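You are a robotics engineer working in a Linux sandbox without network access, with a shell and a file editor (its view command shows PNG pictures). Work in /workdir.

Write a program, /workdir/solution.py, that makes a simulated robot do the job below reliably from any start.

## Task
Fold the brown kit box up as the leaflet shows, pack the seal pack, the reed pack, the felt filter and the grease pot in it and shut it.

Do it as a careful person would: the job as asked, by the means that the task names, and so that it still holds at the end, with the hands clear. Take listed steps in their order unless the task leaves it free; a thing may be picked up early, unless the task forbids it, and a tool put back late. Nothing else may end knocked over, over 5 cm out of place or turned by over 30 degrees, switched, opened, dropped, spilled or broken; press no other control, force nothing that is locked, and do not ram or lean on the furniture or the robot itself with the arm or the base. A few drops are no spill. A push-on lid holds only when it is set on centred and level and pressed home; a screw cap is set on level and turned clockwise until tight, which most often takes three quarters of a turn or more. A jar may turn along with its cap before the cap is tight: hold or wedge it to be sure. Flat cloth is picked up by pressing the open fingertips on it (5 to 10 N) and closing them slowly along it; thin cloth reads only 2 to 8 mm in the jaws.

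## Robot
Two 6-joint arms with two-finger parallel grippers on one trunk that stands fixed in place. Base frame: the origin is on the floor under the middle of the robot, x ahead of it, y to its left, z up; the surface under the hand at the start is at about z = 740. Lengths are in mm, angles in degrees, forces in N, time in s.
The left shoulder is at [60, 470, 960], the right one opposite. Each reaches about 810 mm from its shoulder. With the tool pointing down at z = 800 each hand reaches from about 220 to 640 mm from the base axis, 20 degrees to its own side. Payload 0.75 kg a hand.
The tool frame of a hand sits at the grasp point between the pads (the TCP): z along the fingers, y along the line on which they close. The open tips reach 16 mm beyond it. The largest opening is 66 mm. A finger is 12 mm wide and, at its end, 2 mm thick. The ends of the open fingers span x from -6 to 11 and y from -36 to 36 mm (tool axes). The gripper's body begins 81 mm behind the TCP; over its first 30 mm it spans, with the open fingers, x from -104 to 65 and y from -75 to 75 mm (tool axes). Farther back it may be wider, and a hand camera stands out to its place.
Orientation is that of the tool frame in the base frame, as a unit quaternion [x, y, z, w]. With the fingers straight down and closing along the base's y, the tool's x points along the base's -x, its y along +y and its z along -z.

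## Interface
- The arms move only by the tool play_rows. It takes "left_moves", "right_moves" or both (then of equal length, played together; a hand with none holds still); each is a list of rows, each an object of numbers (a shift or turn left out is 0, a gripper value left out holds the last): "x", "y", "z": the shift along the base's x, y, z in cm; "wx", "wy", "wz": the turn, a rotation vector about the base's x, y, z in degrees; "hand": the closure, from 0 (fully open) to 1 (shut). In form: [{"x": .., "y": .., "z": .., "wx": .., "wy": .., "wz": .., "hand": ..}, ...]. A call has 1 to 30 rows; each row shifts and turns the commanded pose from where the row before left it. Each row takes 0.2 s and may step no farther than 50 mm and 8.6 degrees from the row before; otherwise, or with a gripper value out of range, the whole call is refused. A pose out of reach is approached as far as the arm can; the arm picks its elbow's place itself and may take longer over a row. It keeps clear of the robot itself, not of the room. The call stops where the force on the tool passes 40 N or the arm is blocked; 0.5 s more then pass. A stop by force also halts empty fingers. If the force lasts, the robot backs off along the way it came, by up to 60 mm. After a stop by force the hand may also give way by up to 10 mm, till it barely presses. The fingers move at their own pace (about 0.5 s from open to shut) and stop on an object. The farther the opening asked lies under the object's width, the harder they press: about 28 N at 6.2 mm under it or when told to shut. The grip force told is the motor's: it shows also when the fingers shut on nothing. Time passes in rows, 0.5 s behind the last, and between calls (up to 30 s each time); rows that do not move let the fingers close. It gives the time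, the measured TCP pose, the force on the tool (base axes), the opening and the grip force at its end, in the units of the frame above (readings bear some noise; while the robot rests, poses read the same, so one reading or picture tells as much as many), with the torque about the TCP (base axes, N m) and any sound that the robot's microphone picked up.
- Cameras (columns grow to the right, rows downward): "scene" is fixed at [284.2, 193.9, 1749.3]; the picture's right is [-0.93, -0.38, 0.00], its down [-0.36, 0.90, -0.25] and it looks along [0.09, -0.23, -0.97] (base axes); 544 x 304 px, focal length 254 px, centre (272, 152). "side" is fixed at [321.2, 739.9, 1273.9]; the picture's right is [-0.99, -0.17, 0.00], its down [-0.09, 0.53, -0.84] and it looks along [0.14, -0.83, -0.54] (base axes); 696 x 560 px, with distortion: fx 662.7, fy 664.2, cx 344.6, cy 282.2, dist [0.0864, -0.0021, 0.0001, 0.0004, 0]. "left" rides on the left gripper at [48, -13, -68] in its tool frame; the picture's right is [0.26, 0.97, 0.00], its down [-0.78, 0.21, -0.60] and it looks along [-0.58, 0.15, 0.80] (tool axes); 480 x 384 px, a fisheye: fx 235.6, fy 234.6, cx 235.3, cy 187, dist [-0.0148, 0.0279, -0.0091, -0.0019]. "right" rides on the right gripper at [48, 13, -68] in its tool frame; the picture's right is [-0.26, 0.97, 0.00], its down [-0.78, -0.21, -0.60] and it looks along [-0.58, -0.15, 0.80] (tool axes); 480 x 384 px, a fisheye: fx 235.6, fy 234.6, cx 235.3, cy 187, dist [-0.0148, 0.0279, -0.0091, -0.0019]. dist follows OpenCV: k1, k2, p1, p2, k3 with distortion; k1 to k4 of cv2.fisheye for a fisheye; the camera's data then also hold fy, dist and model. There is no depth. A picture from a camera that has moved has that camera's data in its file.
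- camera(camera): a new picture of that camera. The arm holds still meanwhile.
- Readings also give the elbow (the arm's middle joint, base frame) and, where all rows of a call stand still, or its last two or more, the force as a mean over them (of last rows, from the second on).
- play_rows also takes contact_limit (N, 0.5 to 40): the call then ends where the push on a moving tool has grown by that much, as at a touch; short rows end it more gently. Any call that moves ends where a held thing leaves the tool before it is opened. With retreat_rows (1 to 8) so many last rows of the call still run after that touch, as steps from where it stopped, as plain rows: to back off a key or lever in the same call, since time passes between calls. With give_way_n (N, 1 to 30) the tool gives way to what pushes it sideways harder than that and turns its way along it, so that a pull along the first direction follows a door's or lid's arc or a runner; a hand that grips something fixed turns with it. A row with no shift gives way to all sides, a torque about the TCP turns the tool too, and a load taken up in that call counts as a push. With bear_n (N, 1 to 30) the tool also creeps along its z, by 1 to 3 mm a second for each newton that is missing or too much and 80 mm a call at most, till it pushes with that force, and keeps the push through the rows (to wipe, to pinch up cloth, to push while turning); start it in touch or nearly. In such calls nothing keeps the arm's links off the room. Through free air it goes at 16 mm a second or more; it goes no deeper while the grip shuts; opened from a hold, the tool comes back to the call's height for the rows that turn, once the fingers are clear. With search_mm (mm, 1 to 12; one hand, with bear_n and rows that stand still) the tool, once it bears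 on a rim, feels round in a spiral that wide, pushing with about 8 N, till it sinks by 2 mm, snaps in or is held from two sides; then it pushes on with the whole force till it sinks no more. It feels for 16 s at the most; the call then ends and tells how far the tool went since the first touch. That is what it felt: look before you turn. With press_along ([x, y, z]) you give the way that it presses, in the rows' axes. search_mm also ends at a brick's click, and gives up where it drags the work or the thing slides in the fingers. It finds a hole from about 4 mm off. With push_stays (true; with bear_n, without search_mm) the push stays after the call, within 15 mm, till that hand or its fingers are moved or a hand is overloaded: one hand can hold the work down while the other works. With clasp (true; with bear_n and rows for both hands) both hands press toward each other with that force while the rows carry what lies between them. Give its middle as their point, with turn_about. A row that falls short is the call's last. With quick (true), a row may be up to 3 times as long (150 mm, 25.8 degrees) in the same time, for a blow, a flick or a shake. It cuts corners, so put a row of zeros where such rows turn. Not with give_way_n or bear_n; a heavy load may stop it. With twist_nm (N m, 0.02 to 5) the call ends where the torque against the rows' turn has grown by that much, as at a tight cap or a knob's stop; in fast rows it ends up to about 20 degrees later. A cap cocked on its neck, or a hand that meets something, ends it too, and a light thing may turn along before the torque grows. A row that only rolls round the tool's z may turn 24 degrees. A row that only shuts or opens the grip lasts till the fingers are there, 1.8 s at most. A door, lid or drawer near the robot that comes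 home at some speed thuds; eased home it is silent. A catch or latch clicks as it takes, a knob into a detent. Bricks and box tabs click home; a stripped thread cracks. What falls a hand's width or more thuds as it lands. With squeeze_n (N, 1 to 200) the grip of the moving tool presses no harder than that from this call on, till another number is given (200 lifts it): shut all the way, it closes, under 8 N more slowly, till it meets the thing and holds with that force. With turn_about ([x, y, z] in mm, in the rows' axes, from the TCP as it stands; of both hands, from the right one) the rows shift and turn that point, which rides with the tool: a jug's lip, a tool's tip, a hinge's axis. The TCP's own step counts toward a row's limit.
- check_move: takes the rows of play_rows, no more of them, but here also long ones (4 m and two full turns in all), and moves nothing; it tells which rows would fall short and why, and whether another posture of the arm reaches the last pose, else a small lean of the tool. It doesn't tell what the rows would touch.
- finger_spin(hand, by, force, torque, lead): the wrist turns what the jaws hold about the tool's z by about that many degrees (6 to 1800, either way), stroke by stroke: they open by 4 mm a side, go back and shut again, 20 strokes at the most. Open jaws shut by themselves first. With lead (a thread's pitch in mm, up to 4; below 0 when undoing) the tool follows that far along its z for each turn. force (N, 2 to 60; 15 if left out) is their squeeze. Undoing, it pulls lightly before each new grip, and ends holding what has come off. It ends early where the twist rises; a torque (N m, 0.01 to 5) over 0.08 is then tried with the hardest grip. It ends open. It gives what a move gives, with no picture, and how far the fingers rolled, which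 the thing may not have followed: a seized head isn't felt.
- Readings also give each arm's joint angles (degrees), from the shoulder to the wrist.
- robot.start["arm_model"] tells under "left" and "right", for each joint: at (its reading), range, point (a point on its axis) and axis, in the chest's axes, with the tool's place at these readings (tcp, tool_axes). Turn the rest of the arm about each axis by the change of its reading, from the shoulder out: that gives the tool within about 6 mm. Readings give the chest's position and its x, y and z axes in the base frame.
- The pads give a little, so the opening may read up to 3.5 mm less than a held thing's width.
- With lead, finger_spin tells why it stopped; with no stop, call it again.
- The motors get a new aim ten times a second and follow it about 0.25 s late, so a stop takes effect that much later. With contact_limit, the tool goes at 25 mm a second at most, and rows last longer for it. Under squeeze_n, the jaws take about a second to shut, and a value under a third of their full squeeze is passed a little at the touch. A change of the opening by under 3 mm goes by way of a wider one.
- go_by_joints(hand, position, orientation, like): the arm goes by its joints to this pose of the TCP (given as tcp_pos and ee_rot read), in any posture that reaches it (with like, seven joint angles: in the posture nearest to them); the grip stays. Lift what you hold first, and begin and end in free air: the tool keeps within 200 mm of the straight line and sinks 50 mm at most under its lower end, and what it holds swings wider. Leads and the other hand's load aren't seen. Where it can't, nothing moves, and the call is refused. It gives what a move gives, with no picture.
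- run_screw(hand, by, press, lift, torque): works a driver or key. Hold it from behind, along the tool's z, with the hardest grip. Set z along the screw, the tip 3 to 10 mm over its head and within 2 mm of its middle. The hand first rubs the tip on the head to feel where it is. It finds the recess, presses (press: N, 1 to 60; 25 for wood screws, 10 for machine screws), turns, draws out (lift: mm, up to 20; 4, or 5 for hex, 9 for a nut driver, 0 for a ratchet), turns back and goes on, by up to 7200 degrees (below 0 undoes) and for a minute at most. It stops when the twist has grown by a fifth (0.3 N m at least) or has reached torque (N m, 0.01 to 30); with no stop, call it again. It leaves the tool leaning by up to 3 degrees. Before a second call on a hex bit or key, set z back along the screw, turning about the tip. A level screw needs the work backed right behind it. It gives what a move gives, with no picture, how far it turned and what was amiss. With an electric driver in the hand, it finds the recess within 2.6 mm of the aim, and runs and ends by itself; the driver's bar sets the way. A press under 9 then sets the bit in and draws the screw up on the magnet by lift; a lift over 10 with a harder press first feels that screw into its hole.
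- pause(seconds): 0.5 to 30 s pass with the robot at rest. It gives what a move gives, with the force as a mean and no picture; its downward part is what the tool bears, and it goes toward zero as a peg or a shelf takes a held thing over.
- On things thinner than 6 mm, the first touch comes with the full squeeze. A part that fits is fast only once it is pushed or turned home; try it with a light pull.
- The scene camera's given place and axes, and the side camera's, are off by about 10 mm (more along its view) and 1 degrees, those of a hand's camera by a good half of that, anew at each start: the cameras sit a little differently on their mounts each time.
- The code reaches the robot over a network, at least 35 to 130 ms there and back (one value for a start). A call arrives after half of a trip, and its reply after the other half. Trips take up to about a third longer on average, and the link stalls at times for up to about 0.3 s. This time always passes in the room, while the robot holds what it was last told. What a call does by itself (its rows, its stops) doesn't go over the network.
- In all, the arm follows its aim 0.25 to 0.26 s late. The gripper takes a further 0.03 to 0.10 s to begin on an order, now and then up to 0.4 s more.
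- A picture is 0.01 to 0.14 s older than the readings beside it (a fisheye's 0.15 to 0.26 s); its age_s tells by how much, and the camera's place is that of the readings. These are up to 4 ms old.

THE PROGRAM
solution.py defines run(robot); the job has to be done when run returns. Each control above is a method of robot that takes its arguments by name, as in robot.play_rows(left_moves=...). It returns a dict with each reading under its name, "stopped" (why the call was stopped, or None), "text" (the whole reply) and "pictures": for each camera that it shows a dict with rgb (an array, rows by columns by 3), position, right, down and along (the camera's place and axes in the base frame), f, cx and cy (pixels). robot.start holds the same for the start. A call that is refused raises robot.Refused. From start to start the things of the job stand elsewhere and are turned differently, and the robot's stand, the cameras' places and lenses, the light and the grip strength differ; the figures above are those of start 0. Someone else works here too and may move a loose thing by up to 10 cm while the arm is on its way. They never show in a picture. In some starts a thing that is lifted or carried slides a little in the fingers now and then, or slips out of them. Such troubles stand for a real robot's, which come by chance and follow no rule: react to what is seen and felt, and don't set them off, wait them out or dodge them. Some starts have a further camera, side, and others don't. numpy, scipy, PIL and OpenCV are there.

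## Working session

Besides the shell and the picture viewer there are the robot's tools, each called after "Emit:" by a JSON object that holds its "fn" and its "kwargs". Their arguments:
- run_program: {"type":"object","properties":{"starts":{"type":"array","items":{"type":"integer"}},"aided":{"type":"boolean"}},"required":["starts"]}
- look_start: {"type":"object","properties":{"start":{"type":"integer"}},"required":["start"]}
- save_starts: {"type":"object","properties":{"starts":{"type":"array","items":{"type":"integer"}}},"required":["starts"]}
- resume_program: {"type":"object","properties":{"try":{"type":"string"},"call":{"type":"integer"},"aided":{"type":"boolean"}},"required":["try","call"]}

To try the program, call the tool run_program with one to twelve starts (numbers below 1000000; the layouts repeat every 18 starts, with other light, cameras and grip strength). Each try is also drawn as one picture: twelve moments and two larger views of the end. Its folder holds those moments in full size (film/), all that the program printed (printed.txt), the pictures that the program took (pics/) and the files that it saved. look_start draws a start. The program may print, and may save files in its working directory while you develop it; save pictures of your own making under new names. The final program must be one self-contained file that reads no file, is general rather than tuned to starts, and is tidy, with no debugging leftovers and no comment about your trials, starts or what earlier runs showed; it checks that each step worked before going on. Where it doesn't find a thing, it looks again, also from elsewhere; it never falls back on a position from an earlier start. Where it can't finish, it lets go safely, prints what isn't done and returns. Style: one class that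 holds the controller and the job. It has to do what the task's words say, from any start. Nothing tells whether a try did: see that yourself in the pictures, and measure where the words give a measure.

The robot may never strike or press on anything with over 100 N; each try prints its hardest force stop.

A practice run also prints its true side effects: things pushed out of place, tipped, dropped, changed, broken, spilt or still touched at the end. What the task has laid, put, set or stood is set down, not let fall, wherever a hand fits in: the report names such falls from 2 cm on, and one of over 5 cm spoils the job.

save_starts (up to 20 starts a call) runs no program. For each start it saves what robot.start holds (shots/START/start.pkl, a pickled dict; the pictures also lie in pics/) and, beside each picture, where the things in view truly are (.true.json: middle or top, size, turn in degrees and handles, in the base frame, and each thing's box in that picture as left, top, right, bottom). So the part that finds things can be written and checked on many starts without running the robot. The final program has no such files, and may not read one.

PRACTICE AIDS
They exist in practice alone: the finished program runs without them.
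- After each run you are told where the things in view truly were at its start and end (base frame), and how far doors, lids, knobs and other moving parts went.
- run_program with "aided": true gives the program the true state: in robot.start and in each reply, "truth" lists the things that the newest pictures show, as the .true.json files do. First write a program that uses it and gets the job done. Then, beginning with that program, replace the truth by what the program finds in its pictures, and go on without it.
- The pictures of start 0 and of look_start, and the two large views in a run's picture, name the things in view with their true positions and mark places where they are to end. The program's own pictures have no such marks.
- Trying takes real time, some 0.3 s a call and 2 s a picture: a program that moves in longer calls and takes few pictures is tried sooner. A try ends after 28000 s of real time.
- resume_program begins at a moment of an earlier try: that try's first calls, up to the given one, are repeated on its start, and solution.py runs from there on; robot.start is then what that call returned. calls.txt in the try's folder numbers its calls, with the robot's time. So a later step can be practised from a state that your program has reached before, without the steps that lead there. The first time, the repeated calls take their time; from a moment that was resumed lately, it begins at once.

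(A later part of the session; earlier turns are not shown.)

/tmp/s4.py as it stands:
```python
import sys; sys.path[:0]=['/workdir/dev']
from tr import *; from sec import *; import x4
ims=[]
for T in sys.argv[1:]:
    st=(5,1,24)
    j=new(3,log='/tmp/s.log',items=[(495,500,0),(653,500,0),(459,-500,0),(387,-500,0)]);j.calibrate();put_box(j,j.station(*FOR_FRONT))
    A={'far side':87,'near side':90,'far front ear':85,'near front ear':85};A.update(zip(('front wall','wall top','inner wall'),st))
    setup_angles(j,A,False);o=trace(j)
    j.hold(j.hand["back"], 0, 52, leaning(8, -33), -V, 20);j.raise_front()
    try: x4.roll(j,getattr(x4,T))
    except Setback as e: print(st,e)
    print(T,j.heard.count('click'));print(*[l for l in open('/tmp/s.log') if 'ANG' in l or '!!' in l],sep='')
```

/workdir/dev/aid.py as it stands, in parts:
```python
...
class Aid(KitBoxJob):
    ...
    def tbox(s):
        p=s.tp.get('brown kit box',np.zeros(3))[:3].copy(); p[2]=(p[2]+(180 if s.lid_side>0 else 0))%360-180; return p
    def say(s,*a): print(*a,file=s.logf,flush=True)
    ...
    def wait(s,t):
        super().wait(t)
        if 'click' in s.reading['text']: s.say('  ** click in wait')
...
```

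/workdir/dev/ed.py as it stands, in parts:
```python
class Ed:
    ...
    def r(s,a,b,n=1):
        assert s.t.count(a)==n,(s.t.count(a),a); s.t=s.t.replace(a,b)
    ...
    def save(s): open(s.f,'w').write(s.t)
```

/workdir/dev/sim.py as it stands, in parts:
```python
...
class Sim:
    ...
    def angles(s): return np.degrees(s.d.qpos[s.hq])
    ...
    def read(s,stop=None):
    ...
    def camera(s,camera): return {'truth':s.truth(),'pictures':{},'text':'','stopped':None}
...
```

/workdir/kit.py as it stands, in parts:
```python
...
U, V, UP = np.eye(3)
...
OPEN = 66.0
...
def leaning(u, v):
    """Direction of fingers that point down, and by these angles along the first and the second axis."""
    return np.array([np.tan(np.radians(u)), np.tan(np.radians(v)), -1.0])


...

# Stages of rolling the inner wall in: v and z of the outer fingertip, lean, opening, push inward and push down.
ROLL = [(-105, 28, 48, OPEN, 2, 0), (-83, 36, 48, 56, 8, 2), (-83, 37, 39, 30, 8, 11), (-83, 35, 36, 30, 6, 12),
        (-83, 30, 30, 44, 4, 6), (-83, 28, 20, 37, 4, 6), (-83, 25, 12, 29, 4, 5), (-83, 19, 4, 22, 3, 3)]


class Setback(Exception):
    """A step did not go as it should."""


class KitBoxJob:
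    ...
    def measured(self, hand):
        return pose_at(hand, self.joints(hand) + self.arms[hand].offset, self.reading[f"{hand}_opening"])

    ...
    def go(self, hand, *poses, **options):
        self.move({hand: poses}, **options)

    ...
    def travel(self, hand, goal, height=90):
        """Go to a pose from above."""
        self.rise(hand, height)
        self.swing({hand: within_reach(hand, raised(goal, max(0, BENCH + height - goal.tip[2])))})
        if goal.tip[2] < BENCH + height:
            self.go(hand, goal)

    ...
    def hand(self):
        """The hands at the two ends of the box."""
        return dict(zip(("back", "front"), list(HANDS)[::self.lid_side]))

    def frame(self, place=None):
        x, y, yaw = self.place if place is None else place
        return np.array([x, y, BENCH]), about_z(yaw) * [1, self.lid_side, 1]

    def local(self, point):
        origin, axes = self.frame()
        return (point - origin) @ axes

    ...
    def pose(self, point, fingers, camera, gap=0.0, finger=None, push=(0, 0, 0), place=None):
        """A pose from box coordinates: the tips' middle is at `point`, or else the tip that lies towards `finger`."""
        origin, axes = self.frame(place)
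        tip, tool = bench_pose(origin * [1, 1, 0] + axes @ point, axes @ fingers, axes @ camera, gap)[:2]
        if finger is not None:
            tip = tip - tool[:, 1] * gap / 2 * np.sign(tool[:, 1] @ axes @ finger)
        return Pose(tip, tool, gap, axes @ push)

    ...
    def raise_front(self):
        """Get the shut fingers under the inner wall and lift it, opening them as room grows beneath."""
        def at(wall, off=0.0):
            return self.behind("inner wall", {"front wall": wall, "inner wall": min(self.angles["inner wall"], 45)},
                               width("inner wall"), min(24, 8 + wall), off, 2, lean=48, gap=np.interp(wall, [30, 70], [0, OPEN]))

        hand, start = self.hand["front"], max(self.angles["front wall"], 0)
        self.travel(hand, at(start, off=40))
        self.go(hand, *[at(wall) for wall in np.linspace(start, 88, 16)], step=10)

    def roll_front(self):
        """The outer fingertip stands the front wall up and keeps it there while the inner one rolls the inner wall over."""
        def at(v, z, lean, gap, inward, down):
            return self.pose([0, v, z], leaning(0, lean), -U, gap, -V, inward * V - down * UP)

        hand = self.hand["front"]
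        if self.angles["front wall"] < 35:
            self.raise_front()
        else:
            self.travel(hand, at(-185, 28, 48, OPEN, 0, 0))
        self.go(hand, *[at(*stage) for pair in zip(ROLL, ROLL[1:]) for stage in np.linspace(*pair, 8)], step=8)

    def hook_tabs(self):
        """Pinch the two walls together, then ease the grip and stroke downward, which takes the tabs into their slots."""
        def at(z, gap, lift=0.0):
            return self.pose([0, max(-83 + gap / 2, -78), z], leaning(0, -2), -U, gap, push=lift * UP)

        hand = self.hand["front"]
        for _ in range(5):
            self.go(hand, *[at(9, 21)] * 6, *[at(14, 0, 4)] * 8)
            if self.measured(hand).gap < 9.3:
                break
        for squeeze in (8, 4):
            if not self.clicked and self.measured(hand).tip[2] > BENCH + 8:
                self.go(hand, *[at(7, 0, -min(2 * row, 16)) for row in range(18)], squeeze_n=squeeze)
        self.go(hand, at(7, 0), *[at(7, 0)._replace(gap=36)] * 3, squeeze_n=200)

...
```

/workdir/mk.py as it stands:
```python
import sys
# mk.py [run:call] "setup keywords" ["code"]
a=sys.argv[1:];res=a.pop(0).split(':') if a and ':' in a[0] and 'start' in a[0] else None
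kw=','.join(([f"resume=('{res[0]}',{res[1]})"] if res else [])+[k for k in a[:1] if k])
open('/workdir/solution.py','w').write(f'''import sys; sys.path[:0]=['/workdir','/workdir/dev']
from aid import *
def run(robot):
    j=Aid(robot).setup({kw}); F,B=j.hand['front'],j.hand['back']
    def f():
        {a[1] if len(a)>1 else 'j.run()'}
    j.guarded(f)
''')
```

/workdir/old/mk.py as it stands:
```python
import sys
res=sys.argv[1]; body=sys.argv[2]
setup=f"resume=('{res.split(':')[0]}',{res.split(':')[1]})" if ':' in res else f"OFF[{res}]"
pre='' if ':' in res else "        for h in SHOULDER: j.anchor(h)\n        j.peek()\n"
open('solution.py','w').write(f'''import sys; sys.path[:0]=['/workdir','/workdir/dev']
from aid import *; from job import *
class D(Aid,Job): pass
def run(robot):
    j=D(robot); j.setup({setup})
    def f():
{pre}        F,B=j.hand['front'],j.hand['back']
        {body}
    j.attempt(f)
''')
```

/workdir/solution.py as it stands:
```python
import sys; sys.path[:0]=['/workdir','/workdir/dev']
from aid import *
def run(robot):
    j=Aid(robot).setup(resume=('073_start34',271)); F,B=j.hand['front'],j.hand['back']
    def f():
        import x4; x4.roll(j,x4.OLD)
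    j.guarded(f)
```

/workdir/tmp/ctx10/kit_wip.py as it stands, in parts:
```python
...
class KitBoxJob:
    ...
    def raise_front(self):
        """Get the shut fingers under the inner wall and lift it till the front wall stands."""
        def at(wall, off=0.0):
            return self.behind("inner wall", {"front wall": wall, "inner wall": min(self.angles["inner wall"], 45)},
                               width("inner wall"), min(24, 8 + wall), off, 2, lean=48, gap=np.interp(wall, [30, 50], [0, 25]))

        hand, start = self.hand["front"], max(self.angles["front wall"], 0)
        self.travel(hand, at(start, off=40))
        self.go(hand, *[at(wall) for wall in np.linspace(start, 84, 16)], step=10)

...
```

Emit:
{"fn": "resume_program", "kwargs": {"try": "073_start34", "call": 271, "aided": true}}

```text
start 34: the program ran to its end; ended at 640 s after 28 calls; force stops 0; side effects: kit box is still touched; kit box inner is still touched; picture: runs/074_start34/film.png
truly, at the start (base frame, mm): brown kit box middle [490.0, -49.0, 741.0], turned 9.0 degrees; seal pack middle [655.0, 361.0, 750.0], turned -167.0 degrees; brown kit box inside top [490.0, -47.0, 743.0], turned 9.0 degrees; reed pack middle [536.0, 344.0, 749.0], turned -92.0 degrees; felt filter middle [443.0, -321.0, 750.0], turned 115.0 degrees; grease pot middle [339.0, -278.0, 750.0], turned 98.0 degrees; brown kit box left lid wing middle [349.0, 145.0, 741.0], turned to 0.0 degrees (shut 90.0, open 0.0); brown kit box left back ear middle [356.0, 38.0, 741.0], turned to 0.0 degrees (shut 90.0, open 0.0); brown kit box lid middle [455.0, 160.0, 741.0], turned to 0.0 degrees (shut 90.0, open 0.0); brown kit box left front ear middle [391.0, -174.0, 741.0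], turned to -0.0 degrees (shut 90.0, open 0.0); brown kit box lid flap middle [439.0, 257.0, 741.0], turned to 0.0 degrees (shut 90.0, open 0.0); brown kit box left side middle [373.0, -68.0, 741.0], turned to 0.0 degrees (shut 90.0, open 0.0); brown kit box back wall middle [472.0, 58.0, 741.0], turned to -0.0 degrees (shut 90.0, open 0.0); brown kit box front wall middle [508.0, -156.0, 741.0], turned to -0.0 degrees (shut 90.0, open 0.0); brown kit box wall top middle [513.0, -185.0, 741.0], turned to -0.0 degrees (shut 90.0, open 0.0); brown kit box right lid wing middle [561.0, 180.0, 741.0], turned to 0.0 degrees (shut 90.0, open 0.0)
truly, at the end (base frame, mm): brown kit box middle [429.0, -54.0, 741.0], turned 0.0 degrees; seal pack middle [655.0, 361.0, 750.0], turned -167.0 degrees; brown kit box inside top [429.0, -52.0, 743.0], turned 0.0 degrees; reed pack middle [551.0, 366.0, 749.0], turned -92.0 degrees; felt filter middle [337.0, -385.0, 750.0], turned 117.0 degrees; grease pot middle [502.0, -342.0, 750.0], turned 99.0 degrees; brown kit box front wall middle [430.0, -136.0, 768.0], turned to 90.0 degrees (shut 90.0, open 0.0); brown kit box inner wall middle [430.0, -126.0, 773.0], turned to 117.7 degrees (shut 90.0, open 0.0); brown kit box wall top middle [430.0, -133.0, 797.0], turned to 53.4 degrees (shut 90.0, open 0.0); brown kit box back wall middle [428.0, 54.0, 741.0], turned to 0.1 degrees (shut 90.0, open 0.0); brown kit box right front ear middle [493.0, -132.0, 769.0], turned to 89.6 degrees (shut 90.0, open 0.0); brown kit box left front ear middle [367.0, -133.0, 768.0], turned to 89.6 degrees (shut 90.0, open 0.0); brown kit box right side middle [521.0, -53.0, 768.0], turned to 88.0 degrees (shut 90.0, open 0.0); brown kit box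 left side middle [337.0, -55.0, 768.0], turned to 89.4 degrees (shut 90.0, open 0.0); brown kit box right back ear middle [539.0, 48.0, 767.0], turned to -38.2 degrees (shut 90.0, open 0.0); brown kit box left back ear middle [321.0, 48.0, 768.0], turned to -32.2 degrees (shut 90.0, open 0.0)
truly, parts that move: brown kit box left lid wing turns from 90 (shut) to 0 (open) degrees: 0 at the start, 0 to 0.1 on the way, 0.1 at the end; brown kit box left back ear turns from 90 (shut) to 0 (open) degrees: 0 at the start, -60.1 to 0.1 on the way, -32.2 at the end; brown kit box lid turns from 90 (shut) to 0 (open) degrees: 0 at the start, -0.1 to 0.1 on the way, -0.1 at the end; brown kit box left front ear turns from 90 (shut) to 0 (open) degrees: -0 at the start, -60.1 to 143.6 on the way, 89.6 at the end; brown kit box lid flap turns from 90 (shut) to 0 (open) degrees: 0 at the start, 0 to 0 on the way, 0 at the end; brown kit box left side turns from 90 (shut) to 0 (open) degrees: 0 at the start, 0 to 155.2 on the way, 89.4 at the end; brown kit box back wall turns from 90 (shut) to 0 (open) degrees: -0 at the start, -0.2 to 0.8 on the way, 0.1 at the end; brown kit box front wall turns from 90 (shut) to 0 (open) degrees: -0 at the start, -0.1 to 90.5 on the way, 90 at the end
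```

```bash
cd /workdir && cat runs/074_start34/log.txt | cut -c1-150
```

```text
   ANG [82. 10. 35.] outer [-114.   41.] inner [-70.  90.] [429. -55.   0.]
#273 - F [  1. -64.  59.] e [0.7 0.2 2.3] f [ -9. -14.   9.] g58.1
   ANG [90. 19. 44.] outer [-83.  38.] inner [-45.  81.] [429. -55.   0.]
#277 - F [  1. -71.  49.] e [1.2 0.5 2.4] f [-2. -6.  4.] g30.8
   ANG [90. 14. 90.] outer [-83.  39.] inner [-59.  58.] [429. -55.   0.]
#280 - F [ -1. -71.  44.] e [-0.7 -0.2  0.1] f [-2. -4.  5.] g30.0
   ANG [90. 17. 99.] outer [-83.  35.] inner [-59.  53.] [429. -55.   0.]
#282 - F [ -2. -63.  38.] e [-1.8  0.7 -2.7] f [-2. -2.  4.] g47.1
   ANG [89. 14. 96.] outer [-84.  27.] inner [-43.  50.] [429. -55.   0.]
#284 - F [ -1. -64.  33.] e [-0.9  1.9 -1.2] f [-9. -7.  6.] g39.9
   ANG [ 90.  16. 109.] outer [-82.  26.] inner [-45.  40.] [429. -54.   0.]
#287 - F [ -1. -69.  26.] e [-1.2  0.1 -2.2] f [-3. -6.  7.] g27.4
   ANG [ 90.  16. 129.] outer [-82.  23.] inner [-55.  29.] [430. -54.   1.]
#293 - F [ -2. -71.  20.] e [-2.   0.9 -0.1] f [-11. -12.   8.] g22.8
   ANG [ 90.  32. 126.] outer [-82.  19.] inner [-60.  21.] [430. -54.   1.]
#295 hook_tabs:1011 F [ -1. -78.  12.] e [-0.8 -0.  -2.3] f [ 12.  13. -10.] g8.0
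#296 hook_tabs:1016 F [ -0. -77.   8.] e [-0.3  0.6  1.1] f [ 4.  3. 14.] g8.7
#297 hook_tabs:1016 F [ -1. -79.   4.] e [-1.1 -0.6 -2.9] f [ 5.  5. 12.] g9.1
#298 hook_tabs:1017 F [ -0. -84.   5.] e [-0.1 -5.8 -2.3] f [-10. -10.  12.] g35.0
   ANG [ 90.  53. 118.] outer [-101.    5.] inner [-66.   4.] [429. -54.   0.]
@ end 299 640.2 1
```

```bash
cd /workdir && python3 mk.py 073_start34:271 "" "import x4; x4.roll(j,x4.N1)"
```

```text
(no output)
```

Emit:
{"fn": "resume_program", "kwargs": {"try": "073_start34", "call": 271, "aided": true}}

```text
start 34: the program ran to its end; ended at 640 s after 23 calls; force stops 0; side effects: kit box is still touched; kit box inner is still touched; picture: runs/075_start34/film.png
truly, at the start (base frame, mm): brown kit box middle [490.0, -49.0, 741.0], turned 9.0 degrees; seal pack middle [655.0, 361.0, 750.0], turned -167.0 degrees; brown kit box inside top [490.0, -47.0, 743.0], turned 9.0 degrees; reed pack middle [536.0, 344.0, 749.0], turned -92.0 degrees; felt filter middle [443.0, -321.0, 750.0], turned 115.0 degrees; grease pot middle [339.0, -278.0, 750.0], turned 98.0 degrees; brown kit box left lid wing middle [349.0, 145.0, 741.0], turned to 0.0 degrees (shut 90.0, open 0.0); brown kit box left back ear middle [356.0, 38.0, 741.0], turned to 0.0 degrees (shut 90.0, open 0.0); brown kit box lid middle [455.0, 160.0, 741.0], turned to 0.0 degrees (shut 90.0, open 0.0); brown kit box left front ear middle [391.0, -174.0, 741.0], turned to -0.0 degrees (shut 90.0, open 0.0); brown kit box lid flap middle [439.0, 257.0, 741.0], turned to 0.0 degrees (shut 90.0, open 0.0); brown kit box left side middle [373.0, -68.0, 741.0], turned to 0.0 degrees (shut 90.0, open 0.0); brown kit box back wall middle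 [472.0, 58.0, 741.0], turned to -0.0 degrees (shut 90.0, open 0.0); brown kit box front wall middle [508.0, -156.0, 741.0], turned to -0.0 degrees (shut 90.0, open 0.0); brown kit box wall top middle [513.0, -185.0, 741.0], turned to -0.0 degrees (shut 90.0, open 0.0); brown kit box right lid wing middle [561.0, 180.0, 741.0], turned to 0.0 degrees (shut 90.0, open 0.0)
truly, at the end (base frame, mm): brown kit box middle [429.0, -55.0, 741.0], turned 0.0 degrees; seal pack middle [655.0, 361.0, 750.0], turned -167.0 degrees; brown kit box inside top [429.0, -54.0, 743.0], turned 0.0 degrees; reed pack middle [551.0, 366.0, 749.0], turned -92.0 degrees; felt filter middle [337.0, -385.0, 750.0], turned 117.0 degrees; grease pot middle [502.0, -342.0, 750.0], turned 99.0 degrees; brown kit box front wall middle [429.0, -137.0, 768.0], turned to 89.9 degrees (shut 90.0, open 0.0); brown kit box inner wall middle [429.0, -127.0, 773.0], turned to 117.4 degrees (shut 90.0, open 0.0); brown kit box wall top middle [429.0, -134.0, 797.0], turned to 52.7 degrees (shut 90.0, open 0.0); brown kit box back wall middle [429.0, 53.0, 741.0], turned to 0.1 degrees (shut 90.0, open 0.0); brown kit box right front ear middle [492.0, -134.0, 769.0], turned to 89.6 degrees (shut 90.0, open 0.0); brown kit box left front ear middle [367.0, -134.0, 768.0], turned to 89.6 degrees (shut 90.0, open 0.0); brown kit box right side middle [521.0, -55.0, 768.0], turned to 88.0 degrees (shut 90.0, open 0.0); brown kit box left side middle [337.0, -55.0, 768.0], turned to 89.2 degrees (shut 90.0, open 0.0); brown kit box right back ear middle [539.0, 46.0, 767.0], turned to -38.2 degrees (shut 90.0, open 0.0); brown kit box left back ear middle [321.0, 48.0, 768.0], turned to -32.2 degrees (shut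 90.0, open 0.0)
truly, parts that move: brown kit box left lid wing turns from 90 (shut) to 0 (open) degrees: 0 at the start, 0 to 0 on the way, 0 at the end; brown kit box left back ear turns from 90 (shut) to 0 (open) degrees: 0 at the start, -32.2 to 0 on the way, -32.2 at the end; brown kit box lid turns from 90 (shut) to 0 (open) degrees: 0 at the start, 0 to 0 on the way, 0 at the end; brown kit box left front ear turns from 90 (shut) to 0 (open) degrees: -0 at the start, -0 to 93.3 on the way, 89.6 at the end; brown kit box lid flap turns from 90 (shut) to 0 (open) degrees: 0 at the start, 0 to 0 on the way, 0 at the end; brown kit box left side turns from 90 (shut) to 0 (open) degrees: 0 at the start, 0 to 89.4 on the way, 89.2 at the end; brown kit box back wall turns from 90 (shut) to 0 (open) degrees: -0 at the start, -0 to 0.7 on the way, 0.1 at the end; brown kit box front wall turns from 90 (shut) to 0 (open) degrees: -0 at the start, -0 to 90.6 on the way, 89.9 at the end
```

```bash
cd /workdir && cat runs/075_start34/log.txt | cut -c1-150
```

```text
   ANG [82. 10. 35.] outer [-114.   41.] inner [-70.  90.] [429. -55.   0.]
#273 - F [  2. -65.  63.] e [1.8 0.3 4.1] f [ -8. -14.   6.] g54.0
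   ANG [91. 15. 42.] outer [-83.  43.] inner [-47.  84.] [429. -55.   0.]
#276 - F [ -0. -76.  55.] e [-0.4 -0.3  1. ] f [ 3. -2.  8.] g22.4
   ANG [90. 12. 72.] outer [-83.  47.] inner [-69.  64.] [429. -55.   0.]
#278 - F [ -2. -75.  48.] e [-1.9 -0.4 -0.5] f [-3. -9.  5.] g22.4
   ANG [ 90.  13. 108.] outer [-83.  40.] inner [-66.  55.] [429. -55.   0.]
#280 - F [ -3. -72.  41.] e [-3.  -0.7 -2.6] f [-4. -6.  1.] g28.5
   ANG [ 90.  10. 113.] outer [-83.  33.] inner [-60.  49.] [429. -55.   0.]
#282 - F [ -1. -66.  37.] e [-1.1 -1.6 -3.7] f [-5. -9.  8.] g39.5
   ANG [ 90.  11. 107.] outer [-83.  28.] inner [-48.  47.] [429. -55.   0.]
#284 - F [ -1. -66.  32.] e [-0.9 -0.1 -2.6] f [-8. -8.  4.] g38.0
   ANG [ 90.  10. 117.] outer [-84.  25.] inner [-48.  38.] [429. -55.   0.]
#286 - F [ -2. -68.  26.] e [-1.7  1.1 -1.6] f [-2. -3.  6.] g31.5
   ANG [ 90.  12. 128.] outer [-83.  23.] inner [-52.  30.] [429. -55.   0.]
#288 - F [  0. -70.  23.] e [0.2 2.1 3.5] f [-13. -13.  11.] g25.1
   ANG [ 90.  24. 128.] outer [-82.  22.] inner [-57.  24.] [429. -55.   0.]
#290 hook_tabs:1011 F [  2. -78.  15.] e [ 1.6 -0.4  0.9] f [ 6.  6. -9.] g8.4
#291 hook_tabs:1016 F [  3. -79.   9.] e [ 2.7 -1.3  2.4] f [ 3.  2. 13.] g8.7
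#292 hook_tabs:1016 F [  0. -79.   4.] e [ 0.5 -1.2 -2.9] f [ 5.  6. 11.] g9.1
#293 hook_tabs:1017 F [  2. -84.   5.] e [ 2.2 -6.3 -1.9] f [-6. -6. 10.] g35.0
   ANG [ 90.  53. 117.] outer [-102.    6.] inner [-67.   4.] [429. -55.   0.]
@ end 294 639.7 1
```

```bash
cd /workdir && cat > dev/x4.py <<'E'
from aid import *
def pk(j):
    F=j.hand['front']
    if j.sim: a=j.sim.angles()[6:9]
    else:
        j.robot.camera(camera='scene');a=np.array([j.true[k][0] for k in('front wall','wall top','inner wall')]);a[2]-=a[1]
    m=j.measured(F);y=m.axes[:,1]*np.sign(m.axes[:,1]@j.frame()[1][:,1])*m.gap/2
    j.say('   ANG',a.round(),'outer',j.local(m.tip-y)[1:].round(),'inner',j.local(m.tip+y)[1:].round(),*([] if j.sim else[j.tbox()]))
def roll(j,table,dwell={},hook=True,finger=-V):
    F=j.hand['front']
    def at(v, z, lean, gap, inward, down): return j.pose([0, v, z], leaning(0, lean), -U, gap, finger, inward * V - down * UP)
    for i,pair in enumerate(zip(table,table[1:])):
        j.go(F,*[at(*s) for s in np.linspace(*pair,8)],step=8)
        if i+1 in dwell: j.wait(dwell[i+1])
        pk(j)
    if hook: j.hook_tabs();pk(j)
OLD=[(-105, 28, 48, OPEN, 2, 0), (-83, 36, 48, 56, 8, 2), (-83, 37, 39, 30, 8, 11), (-83, 35, 36, 30, 6, 12),
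        (-83, 30, 30, 44, 4, 6), (-83, 28, 20, 37, 4, 6), (-83, 25, 12, 29, 4, 5), (-83, 19, 4, 22, 3, 3)]
B1=[(-74,88,48,60,1,0),(-86,70,48,50,2,0),(-79,69,48,50,5,1),(-71,66,48,50,10,8),(-66,60,48,46,8,13),(-63,54,44,40,5,14)]
def b1(j,B=B1):
    roll(j,B,hook=False,finger=V);roll(j,OLD[3:])
E
sed -i 's/x4.roll(j,getattr(x4,T))/getattr(x4,T)(j)/' /tmp/s4.py; python3 /tmp/s4.py b1; python3 mk.py 073_start34:271 "" "import x4; x4.b1(j)"
```

```text
b1 2
   ANG [60. 31. 48.] outer [-118.   38.] inner [-83.  77.]
   ANG [66. 32. 48.] outer [-109.   38.] inner [-75.  77.]
   ANG [71. 37. 48.] outer [-100.   35.] inner [-66.  73.]
   ANG [70. 47. 53.] outer [-95.  29.] inner [-63.  64.]
   ANG [69. 57. 59.] outer [-93.  25.] inner [-63.  54.]
   ANG [85. 48. 64.] outer [-85.  29.] inner [-48.  50.]
   ANG [88. 51. 68.] outer [-84.  30.] inner [-48.  44.]
   ANG [87. 56. 77.] outer [-84.  31.] inner [-51.  38.]
   ANG [89. 64. 83.] outer [-83.  29.] inner [-57.  31.]
   ANG [90. 90. 90.] outer [-98.   7.] inner [-62.   6.]
```

Emit:
{"fn": "resume_program", "kwargs": {"try": "073_start34", "call": 271, "aided": true}}

```text
start 34: the program ran to its end; ended at 639 s after 26 calls; force stops 0; side effects: kit box is still touched; picture: runs/076_start34/film.png
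truly, at the start (base frame, mm): brown kit box middle [490.0, -49.0, 741.0], turned 9.0 degrees; seal pack middle [655.0, 361.0, 750.0], turned -167.0 degrees; brown kit box inside top [490.0, -47.0, 743.0], turned 9.0 degrees; reed pack middle [536.0, 344.0, 749.0], turned -92.0 degrees; felt filter middle [443.0, -321.0, 750.0], turned 115.0 degrees; grease pot middle [339.0, -278.0, 750.0], turned 98.0 degrees; brown kit box left lid wing middle [349.0, 145.0, 741.0], turned to 0.0 degrees (shut 90.0, open 0.0); brown kit box left back ear middle [356.0, 38.0, 741.0], turned to 0.0 degrees (shut 90.0, open 0.0); brown kit box lid middle [455.0, 160.0, 741.0], turned to 0.0 degrees (shut 90.0, open 0.0); brown kit box left front ear middle [391.0, -174.0, 741.0], turned to -0.0 degrees (shut 90.0, open 0.0); brown kit box lid flap middle [439.0, 257.0, 741.0], turned to 0.0 degrees (shut 90.0, open 0.0); brown kit box left side middle [373.0, -68.0, 741.0], turned to 0.0 degrees (shut 90.0, open 0.0); brown kit box back wall middle [472.0, 58.0, 741.0], turned to -0.0 degrees (shut 90.0, open 0.0); brown kit box front wall middle [508.0, -156.0, 741.0], turned to -0.0 degrees (shut 90.0, open 0.0); brown kit box wall top middle [513.0, -185.0, 741.0], turned to -0.0 degrees (shut 90.0, open 0.0); brown kit box right lid wing middle [561.0, 180.0, 741.0], turned to 0.0 degrees (shut 90.0, open 0.0)
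truly, at the end (base frame, mm): brown kit box middle [430.0, -54.0, 741.0], turned 1.0 degrees; seal pack middle [655.0, 361.0, 750.0], turned -167.0 degrees; brown kit box inside top [430.0, -52.0, 743.0], turned 1.0 degrees; reed pack middle [551.0, 366.0, 749.0], turned -92.0 degrees; felt filter middle [337.0, -385.0, 750.0], turned 117.0 degrees; grease pot middle [502.0, -342.0, 750.0], turned 99.0 degrees; brown kit box front wall middle [431.0, -136.0, 768.0], turned to 89.5 degrees (shut 90.0, open 0.0); brown kit box inner wall middle [431.0, -129.0, 769.0], turned to 98.1 degrees (shut 90.0, open 0.0); brown kit box wall top middle [431.0, -132.0, 795.0], turned to 81.0 degrees (shut 90.0, open 0.0); brown kit box back wall middle [429.0, 54.0, 741.0], turned to 0.1 degrees (shut 90.0, open 0.0); brown kit box left front ear middle [369.0, -133.0, 768.0], turned to 89.6 degrees (shut 90.0, open 0.0); brown kit box right front ear middle [494.0, -131.0, 768.0], turned to 89.6 degrees (shut 90.0, open 0.0); brown kit box right side middle [522.0, -53.0, 768.0], turned to 90.0 degrees (shut 90.0, open 0.0); brown kit box left side middle [339.0, -55.0, 768.0], turned to 90.0 degrees (shut 90.0, open 0.0); brown kit box right back ear middle [539.0, 49.0, 768.0], turned to -38.2 degrees (shut 90.0, open 0.0); brown kit box left back ear middle [322.0, 48.0, 768.0], turned to -32.2 degrees (shut 90.0, open 0.0)
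truly, parts that move: brown kit box left lid wing turns from 90 (shut) to 0 (open) degrees: 0 at the start, 0 to 0 on the way, 0 at the end; brown kit box left back ear turns from 90 (shut) to 0 (open) degrees: 0 at the start, -32.2 to 0 on the way, -32.2 at the end; brown kit box lid turns from 90 (shut) to 0 (open) degrees: 0 at the start, 0 to 0 on the way, 0 at the end; brown kit box left front ear turns from 90 (shut) to 0 (open) degrees: -0 at the start, -0 to 99.7 on the way, 89.6 at the end; brown kit box lid flap turns from 90 (shut) to 0 (open) degrees: 0 at the start, 0 to 0 on the way, 0 at the end; brown kit box left side turns from 90 (shut) to 0 (open) degrees: 0 at the start, 0 to 90 on the way, 90 at the end; brown kit box back wall turns from 90 (shut) to 0 (open) degrees: -0 at the start, -0 to 0.1 on the way, 0.1 at the end; brown kit box front wall turns from 90 (shut) to 0 (open) degrees: -0 at the start, -0 to 90.9 on the way, 89.5 at the end
```

```bash
cd /workdir && cat runs/076_start34/log.txt | cut -c1-150
```

```text
#272 - F [  -0. -101.   55.] e [-0.3  2.1  3.4] f [3. 0. 6.] g52.1
   ANG [84.  6. 28.] outer [-118.   35.] inner [-83.  74.] [429. -55.   0.]
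#274 - F [ -0. -94.  52.] e [-0.1  1.4  1.4] f [-6. -7.  5.] g51.7
   ANG [90.  7. 26.] outer [-112.   33.] inner [-77.  71.] [429. -55.   0.]
#276 - F [ -0. -89.  49.] e [-0.3 -0.9  1.5] f [ -9. -12.   8.] g51.3
   ANG [91. 20. 36.] outer [-106.   30.] inner [-71.  68.] [429. -55.   0.]
#278 - F [  0. -83.  46.] e [ 0.4 -1.4  3.4] f [ -8. -11.  11.] g47.9
   ANG [91. 41. 37.] outer [-99.  28.] inner [-67.  64.] [429. -55.   0.]
#280 - F [ -3. -75.  38.] e [-3.4  2.  -1.7] f [-2. -1.  3.] g41.8
   ANG [88. 72. 39.] outer [-90.  24.] inner [-60.  53.] [429. -55.   0.]
#282 - F [ -3. -66.  39.] e [-3.  -1.6 -1.7] f [-5. -7.  3.] g39.9
   ANG [90. 77. 32.] outer [-83.  29.] inner [-48.  49.] [429. -55.   0.]
#284 - F [ -3. -66.  34.] e [-2.6 -0.2  0.1] f [-11. -12.   4.] g35.7
   ANG [90. 86. 36.] outer [-83.  28.] inner [-49.  41.] [429. -55.   0.]
#287 - F [ -1. -70.  27.] e [-1.1 -0.8 -0.9] f [-11. -12.   9.] g27.4
   ANG [90. 98. 47.] outer [-83.  24.] inner [-56.  30.] [430. -55.   0.]
#292 - F [ -3. -71.  18.] e [-2.9  0.9 -1.5] f [-6. -5.  6.] g22.4
   ANG [89. 97. 63.] outer [-82.  18.] inner [-60.  19.] [430. -54.   1.]
#294 hook_tabs:1011 F [ -1. -77.  20.] e [-1.   0.6  6.2] f [ 3.  4. -5.] g8.4
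#295 hook_tabs:1016 F [ -2. -79.   4.] e [-2.5 -0.6 -3.3] f [-4. -1.  8.] g9.1
  ** ['heard: click, click']
#296 hook_tabs:1017 F [ -1. -86.   5.] e [-0.8 -8.5 -2.2] f [ -9. -10.  13.] g34.6
   ANG [90. 81. 98.] outer [-104.    6.] inner [-69.   4.] [430. -54.   1.]
@ end 297 638.5 1
```

```bash
cd /workdir && cat dev/ed.py; python3 - <<'E'
import sys; sys.path.insert(0,'dev')
s=open('kit.py').read()
a=s.index('# Stages of rolling the inner wall in');b=s.index('class Setback')
s=s[:a]+'''# Stages of rolling the inner wall in: v and z of the outer fingertip, lean, opening, push inward and push down.
# The first of the two creases at the wall's top gives only if the inner fingertip begins by pressing close to them.
FIRST_BEND = [(-117, 33, 48, 50, 2, 0), (-112, 32, 48, 50, 5, 1), (-104, 29, 48, 50, 10, 8), (-97, 26, 48, 46, 8, 13),
              (-92, 26, 44, 40, 5, 14)]
BEND_AGAIN = [(-105, 28, 48, OPEN, 2, 0), (-83, 40, 48, 52, 6, 0), (-83, 46, 50, 20, 6, 3), (-83, 38, 48, 20, 6, 14)]
ROLL = [(-83, 30, 30, 40, 4, 6), (-83, 28, 20, 37, 4, 6), (-83, 25, 12, 29, 4, 5), (-83, 19, 4, 22, 3, 3)]


'''+s[b:]
s=s.replace('min(24, 8 + wall), off, 2, lean=48, gap=np.interp(wall, [30, 70], [0, OPEN]))','min(40, 8 + wall), off, 2, lean=48, gap=np.interp(wall, [30, 70], [0, 50]))')
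s=s.replace('np.linspace(start, 88, 16)], step=10)','np.linspace(start, 84, 16)], step=10)')
a=s.index('        hand = self.hand["front"]\n        if self.angles["front wall"] < 35:');b=s.index('    def hook_tabs')
s=s[:a]+'''        hand = self.hand["front"]
        if self.angles["front wall"] < 35:
            self.raise_front()
            stages = FIRST_BEND + ROLL
        else:
            self.travel(hand, at(-185, 28, 48, OPEN, 0, 0))
            stages = BEND_AGAIN + ROLL
        self.go(hand, *[at(*stage) for pair in zip(stages, stages[1:]) for stage in np.linspace(*pair, 8)], step=8)

'''+s[b:]
s=s.replace('"""The outer fingertip stands the front wall up and keeps it there while the inner one rolls the inner wall over."""','"""The inner fingertip rolls the inner wall over while the outer one keeps the front wall upright."""')
open('kit.py','w').write(s)
E
./T 073 34 283 330 | cut -c1-120 | head -40
```

```text
class Ed:
    def __init__(s,f='/workdir/kit.py'): s.f=f; s.t=open(f).read()
    def r(s,a,b,n=1):
        assert s.t.count(a)==n,(s.t.count(a),a); s.t=s.t.replace(a,b)
    def span(s,a,b,new):
        assert s.t.count(a)==1,(s.t.count(a),a); i=s.t.index(a); j=s.t.index(b,i+1); s.t=s.t[:i]+new+s.t[j:]
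    def save(s): open(s.f,'w').write(s.t)
#283 rise:622 F [-0 -81 90] e [-0.2 -2.8 0.2] f [-2 -1 -6] g35.7
#285 rise:622 B [-2 53 86] e [-2 0.5 -3.8] f [0 -2 -5] g0.0
#287 look_at_box:765 B [-43 225 219] e [0.3 -0.8 -0.9] f [0 -1 -6] g0.0
#287 look_at_box:765 F [-46 -142 220] e [0.9 2.3 0.4] f [9 6 -0] g0.0
@ box [434 -51 1] [5.2 4.1 0.5] front wall 52/52 inner wall 178/108
@ at fold_front:962 check_fold:804 # 291
@ PRINT Trying to roll the front wall in: the front wall stands at 52 degrees
#292 look_at_box:765 B [-43 227 220] e [0.5 1.3 -0.4] f [8 -6 1] g0.0
#292 look_at_box:765 F [-45 -144 221] e [1.5 0.3 0.8] f [8 5 -0] g0.0
@ box [435 -52 1] [5.8 3.4 0.6] front wall 52/52 inner wall 178/108
@6 #296 647s roll the front wall in
#297 travel:629 B [0 51 90] e [0 -0.8 0.3] f [-6 7 3] g0.0
#298 travel:631 B [-0 51 77] e [-0.2 -0.6 2.2] f [0 -0 3] g0.0
#300 hold:812 B [1 50 6] e [0.7 -2.1 1.3] f [-0 -1 14] g0.0
#301 travel:629 F [-0 -164 90] e [-0 -1.3 -0.5] f [3 0 3] g65.7
#302 travel:631 F [-0 -165 51] e [-0.3 -1.6 -1.6] f [-7 -2 4] g65.7
#306 roll_front:1002 F [-2 -70 18] e [-2.5 2.5 -1.8] f [-3 -4 5] g25.5
#307 hook_tabs:1011 F [0 -77 10] e [0.4 1.1 -3.7] f [7 7 -10] g8.4
#308 hook_tabs:1016 F [0 -77 8] e [0.3 0.7 0.6] f [5 6 16] g8.4
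#309 hook_tabs:1017 F [-1 -78 4] e [-0.9 -0.3 -2.9] f [-0 1 7] g36.5
#310 rise:622 F [-1 -79 88] e [-1.5 -0.8 -1.8] f [-1 -1 -6] g36.5
#312 rise:622 B [-1 54 86] e [-0.7 1.5 -4 ] f [-0 1 -6] g0.0
#314 look_at_box:765 B [-41 225 219] e [2 -0.2 -1.2] f [0 -1 -4] g0.0
#314 look_at_box:765 F [-45 -144 219] e [1.5 1 -1.2] f [10 8 -0] g0.0
@ box [436 -50 1] [5.6 2.6 -0.1] front wall 53/52 inner wall 178/108
@ at fold_front:962 check_fold:804 # 318
@ PRINT Trying to roll the front wall in: the front wall stands at 53 degrees
#319 look_at_box:765 B [-41 225 222] e [1.7 -1 1.9] f [9 -8 1] g0.0
#319 look_at_box:765 F [-47 -144 220] e [0.9 0.3 0.1] f [-6 -5 -2] g0.0
@ box [435 -50 1] [5.2 2.7 -0.1] front wall 52/52 inner wall 178/108
@6 #323 706s roll the front wall in
#324 travel:629 B [1 52 92] e [0.5 -0.4 2 ] f [-8 8 2] g0.0
#325 travel:631 B [-0 53 74] e [-0.4 0.5 -0.8] f [2 -2 4] g0.0
#327 hold:812 B [3 50 6] e [2.6 -1.9 1.2] f [5 -6 11] g0.0
#328 travel:629 F [1 -164 90] e [1.1 -0.7 -0 ] f [2 1 4] g66.1
#329 travel:631 F [1 -164 54] e [1.1 -0.8 1.5] f [-0 -1 3] g66.1
```

```bash
cd /workdir && python3 mk.py 073_start34:302 "" "import x4; x4.pk(j); x4.roll(j,BEND_AGAIN+ROLL)"
```

```text
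(no output)
```

Emit:
{"fn": "resume_program", "kwargs": {"try": "073_start34", "call": 302, "aided": true}}

```text
start 34: the program ran to its end; ended at 704 s after 24 calls; force stops 0; side effects: kit box is still touched; kit box front is still touched; kit box roll is still touched; kit box inner is still touched; picture: runs/077_start34/film.png
truly, at the start (base frame, mm): brown kit box middle [490.0, -49.0, 741.0], turned 9.0 degrees; seal pack middle [655.0, 361.0, 750.0], turned -167.0 degrees; brown kit box inside top [490.0, -47.0, 743.0], turned 9.0 degrees; reed pack middle [536.0, 344.0, 749.0], turned -92.0 degrees; felt filter middle [443.0, -321.0, 750.0], turned 115.0 degrees; grease pot middle [339.0, -278.0, 750.0], turned 98.0 degrees; brown kit box left lid wing middle [349.0, 145.0, 741.0], turned to 0.0 degrees (shut 90.0, open 0.0); brown kit box left back ear middle [356.0, 38.0, 741.0], turned to 0.0 degrees (shut 90.0, open 0.0); brown kit box lid middle [455.0, 160.0, 741.0], turned to 0.0 degrees (shut 90.0, open 0.0); brown kit box left front ear middle [391.0, -174.0, 741.0], turned to -0.0 degrees (shut 90.0, open 0.0); brown kit box lid flap middle [439.0, 257.0, 741.0], turned to 0.0 degrees (shut 90.0, open 0.0); brown kit box left side middle [373.0, -68.0, 741.0], turned to 0.0 degrees (shut 90.0, open 0.0); brown kit box back wall middle [472.0, 58.0, 741.0], turned to -0.0 degrees (shut 90.0, open 0.0); brown kit box front wall middle [508.0, -156.0, 741.0], turned to -0.0 degrees (shut 90.0, open 0.0); brown kit box wall top middle [513.0, -185.0, 741.0], turned to -0.0 degrees (shut 90.0, open 0.0); brown kit box right lid wing middle [561.0, 180.0, 741.0], turned to 0.0 degrees (shut 90.0, open 0.0)
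truly, at the end (base frame, mm): brown kit box middle [423.0, -59.0, 741.0], turned -1.0 degrees; seal pack middle [655.0, 361.0, 750.0], turned -167.0 degrees; brown kit box inside top [423.0, -58.0, 743.0], turned -1.0 degrees; reed pack middle [551.0, 366.0, 749.0], turned -92.0 degrees; felt filter middle [337.0, -385.0, 750.0], turned 117.0 degrees; grease pot middle [502.0, -342.0, 750.0], turned 99.0 degrees; brown kit box front wall middle [422.0, -147.0, 768.0], turned to 77.8 degrees (shut 90.0, open 0.0); brown kit box inner wall middle [422.0, -127.0, 796.0], turned to 104.8 degrees (shut 90.0, open 0.0); brown kit box wall top middle [422.0, -153.0, 797.0], turned to 7.0 degrees (shut 90.0, open 0.0); brown kit box back wall middle [425.0, 49.0, 741.0], turned to 0.1 degrees (shut 90.0, open 0.0); brown kit box right front ear middle [483.0, -139.0, 767.0], turned to 89.3 degrees (shut 90.0, open 0.0); brown kit box left front ear middle [361.0, -137.0, 767.0], turned to 89.3 degrees (shut 90.0, open 0.0); brown kit box left side middle [333.0, -58.0, 768.0], turned to 91.9 degrees (shut 90.0, open 0.0); brown kit box right side middle [514.0, -61.0, 768.0], turned to 91.9 degrees (shut 90.0, open 0.0); brown kit box left back ear middle [319.0, 45.0, 768.0], turned to -32.1 degrees (shut 90.0, open 0.0); brown kit box right back ear middle [533.0, 40.0, 769.0], turned to -38.2 degrees (shut 90.0, open 0.0)
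truly, parts that move: brown kit box left lid wing turns from 90 (shut) to 0 (open) degrees: 0 at the start, 0 to 0.1 on the way, 0.1 at the end; brown kit box left back ear turns from 90 (shut) to 0 (open) degrees: 0 at the start, -32.2 to 0 on the way, -32.1 at the end; brown kit box lid turns from 90 (shut) to 0 (open) degrees: 0 at the start, -0.2 to 0 on the way, -0.1 at the end; brown kit box left front ear turns from 90 (shut) to 0 (open) degrees: -0 at the start, -0 to 91.2 on the way, 89.3 at the end; brown kit box lid flap turns from 90 (shut) to 0 (open) degrees: 0 at the start, 0 to 0 on the way, 0 at the end; brown kit box left side turns from 90 (shut) to 0 (open) degrees: 0 at the start, 0 to 91.9 on the way, 91.9 at the end; brown kit box back wall turns from 90 (shut) to 0 (open) degrees: -0 at the start, -0 to 1 on the way, 0.1 at the end; brown kit box front wall turns from 90 (shut) to 0 (open) degrees: -0 at the start, -0 to 90.5 on the way, 77.8 at the end
```

```bash
cd /workdir && cat runs/077_start34/log.txt | cut -c1-150
```

```text
   ANG [52. 34. 74.] outer [-187.   27.] inner [-142.   75.] [429. -55.   0.]
#304 - F [ -0. -65.  57.] e [-0.   0.2 -2. ] f [-6. -7. -0.] g54.3
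   ANG [89. 34. 74.] outer [-84.  37.] inner [-47.  77.] [429. -55.   0.]
#306 - F [ -1. -77.  50.] e [-1.4 -0.1 -3.7] f [ 4. -2. -0.] g20.1
   ANG [89. 35. 88.] outer [-83.  42.] inner [-70.  58.] [429. -54.   0.]
#310 - F [ -2. -77.  43.] e [-2.  -0.3 -2.6] f [-5. -7. 13.] g22.0
   ANG [ 85.  38. 101.] outer [-84.  35.] inner [-69.  51.] [429. -54.   0.]
#312 - F [ -1. -67.  34.] e [-1.3 -1.8 -5.9] f [-7. -8.  9.] g48.6
   ANG [ 68.  20. 100.] outer [-89.  22.] inner [-46.  46.] [430. -53.   1.]
#314 - F [ -2. -67.  30.] e [-1.9 -1.5 -4.7] f [ -9. -11.   3.] g45.6
   ANG [ 70.  13. 107.] outer [-89.  22.] inner [-46.  37.] [430. -53.   1.]
#316 - F [ -2. -67.  27.] e [-2.   2.1 -1. ] f [-5. -7.  6.] g43.3
   ANG [ 72.   6. 114.] outer [-88.  22.] inner [-46.  32.] [430. -53.   1.]
#318 - F [ -1. -67.  25.] e [-1.2  4.9  4.9] f [-13. -13.  12.] g43.3
   ANG [ 76.   2. 118.] outer [-89.  23.] inner [-46.  26.] [430. -53.   1.]
#320 hook_tabs:1016 F [ -3. -66.  17.] e [-3.5 11.6  3.4] f [11. 21. -9.] g40.3
#321 hook_tabs:1016 F [ -6. -67.  12.] e [-6.1 11.1 -2.4] f [ 12.  21. -10.] g37.2
#322 hook_tabs:1016 F [ -6. -68.   8.] e [-6.5  9.7 -5.9] f [ 13.  21. -13.] g35.0
#323 hook_tabs:1016 F [ -9. -70.   6.] e [-8.5  7.9 -8.1] f [ 12.  20. -16.] g33.4
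#324 hook_tabs:1016 F [-10. -71.   5.] e [-9.6  6.8 -8.9] f [ 14.  22. -17.] g31.9
#325 hook_tabs:1022 F [ -8. -75.   4.] e [-7.6  2.7 -2.8] f [4. 8. 9.] g41.0
   ANG [ 78.   7. 105.] outer [-96.   5.] inner [-55.   3.] [423. -59.  -1.]
@ end 326 703.6 1
```

```bash
cd /workdir && python3 - <<'E'
import sys; sys.path.insert(0,'dev')
from ed import Ed
e=Ed()
e.r('BEND_AGAIN = [(-105, 28, 48, OPEN, 2, 0), (-83, 40, 48, 52, 6, 0), (-83, 46, 50, 20, 6, 3), (-83, 38, 48, 20, 6, 14)]','BEND_AGAIN = [(-105, 28, 48, OPEN, 2, 0), (-83, 36, 48, 56, 8, 2), (-83, 36, 39, 40, 7, 6)]')
e.save()
E
python3 mk.py "peeks=('roll_front','raise_front')"
```

```text
(no output)
```

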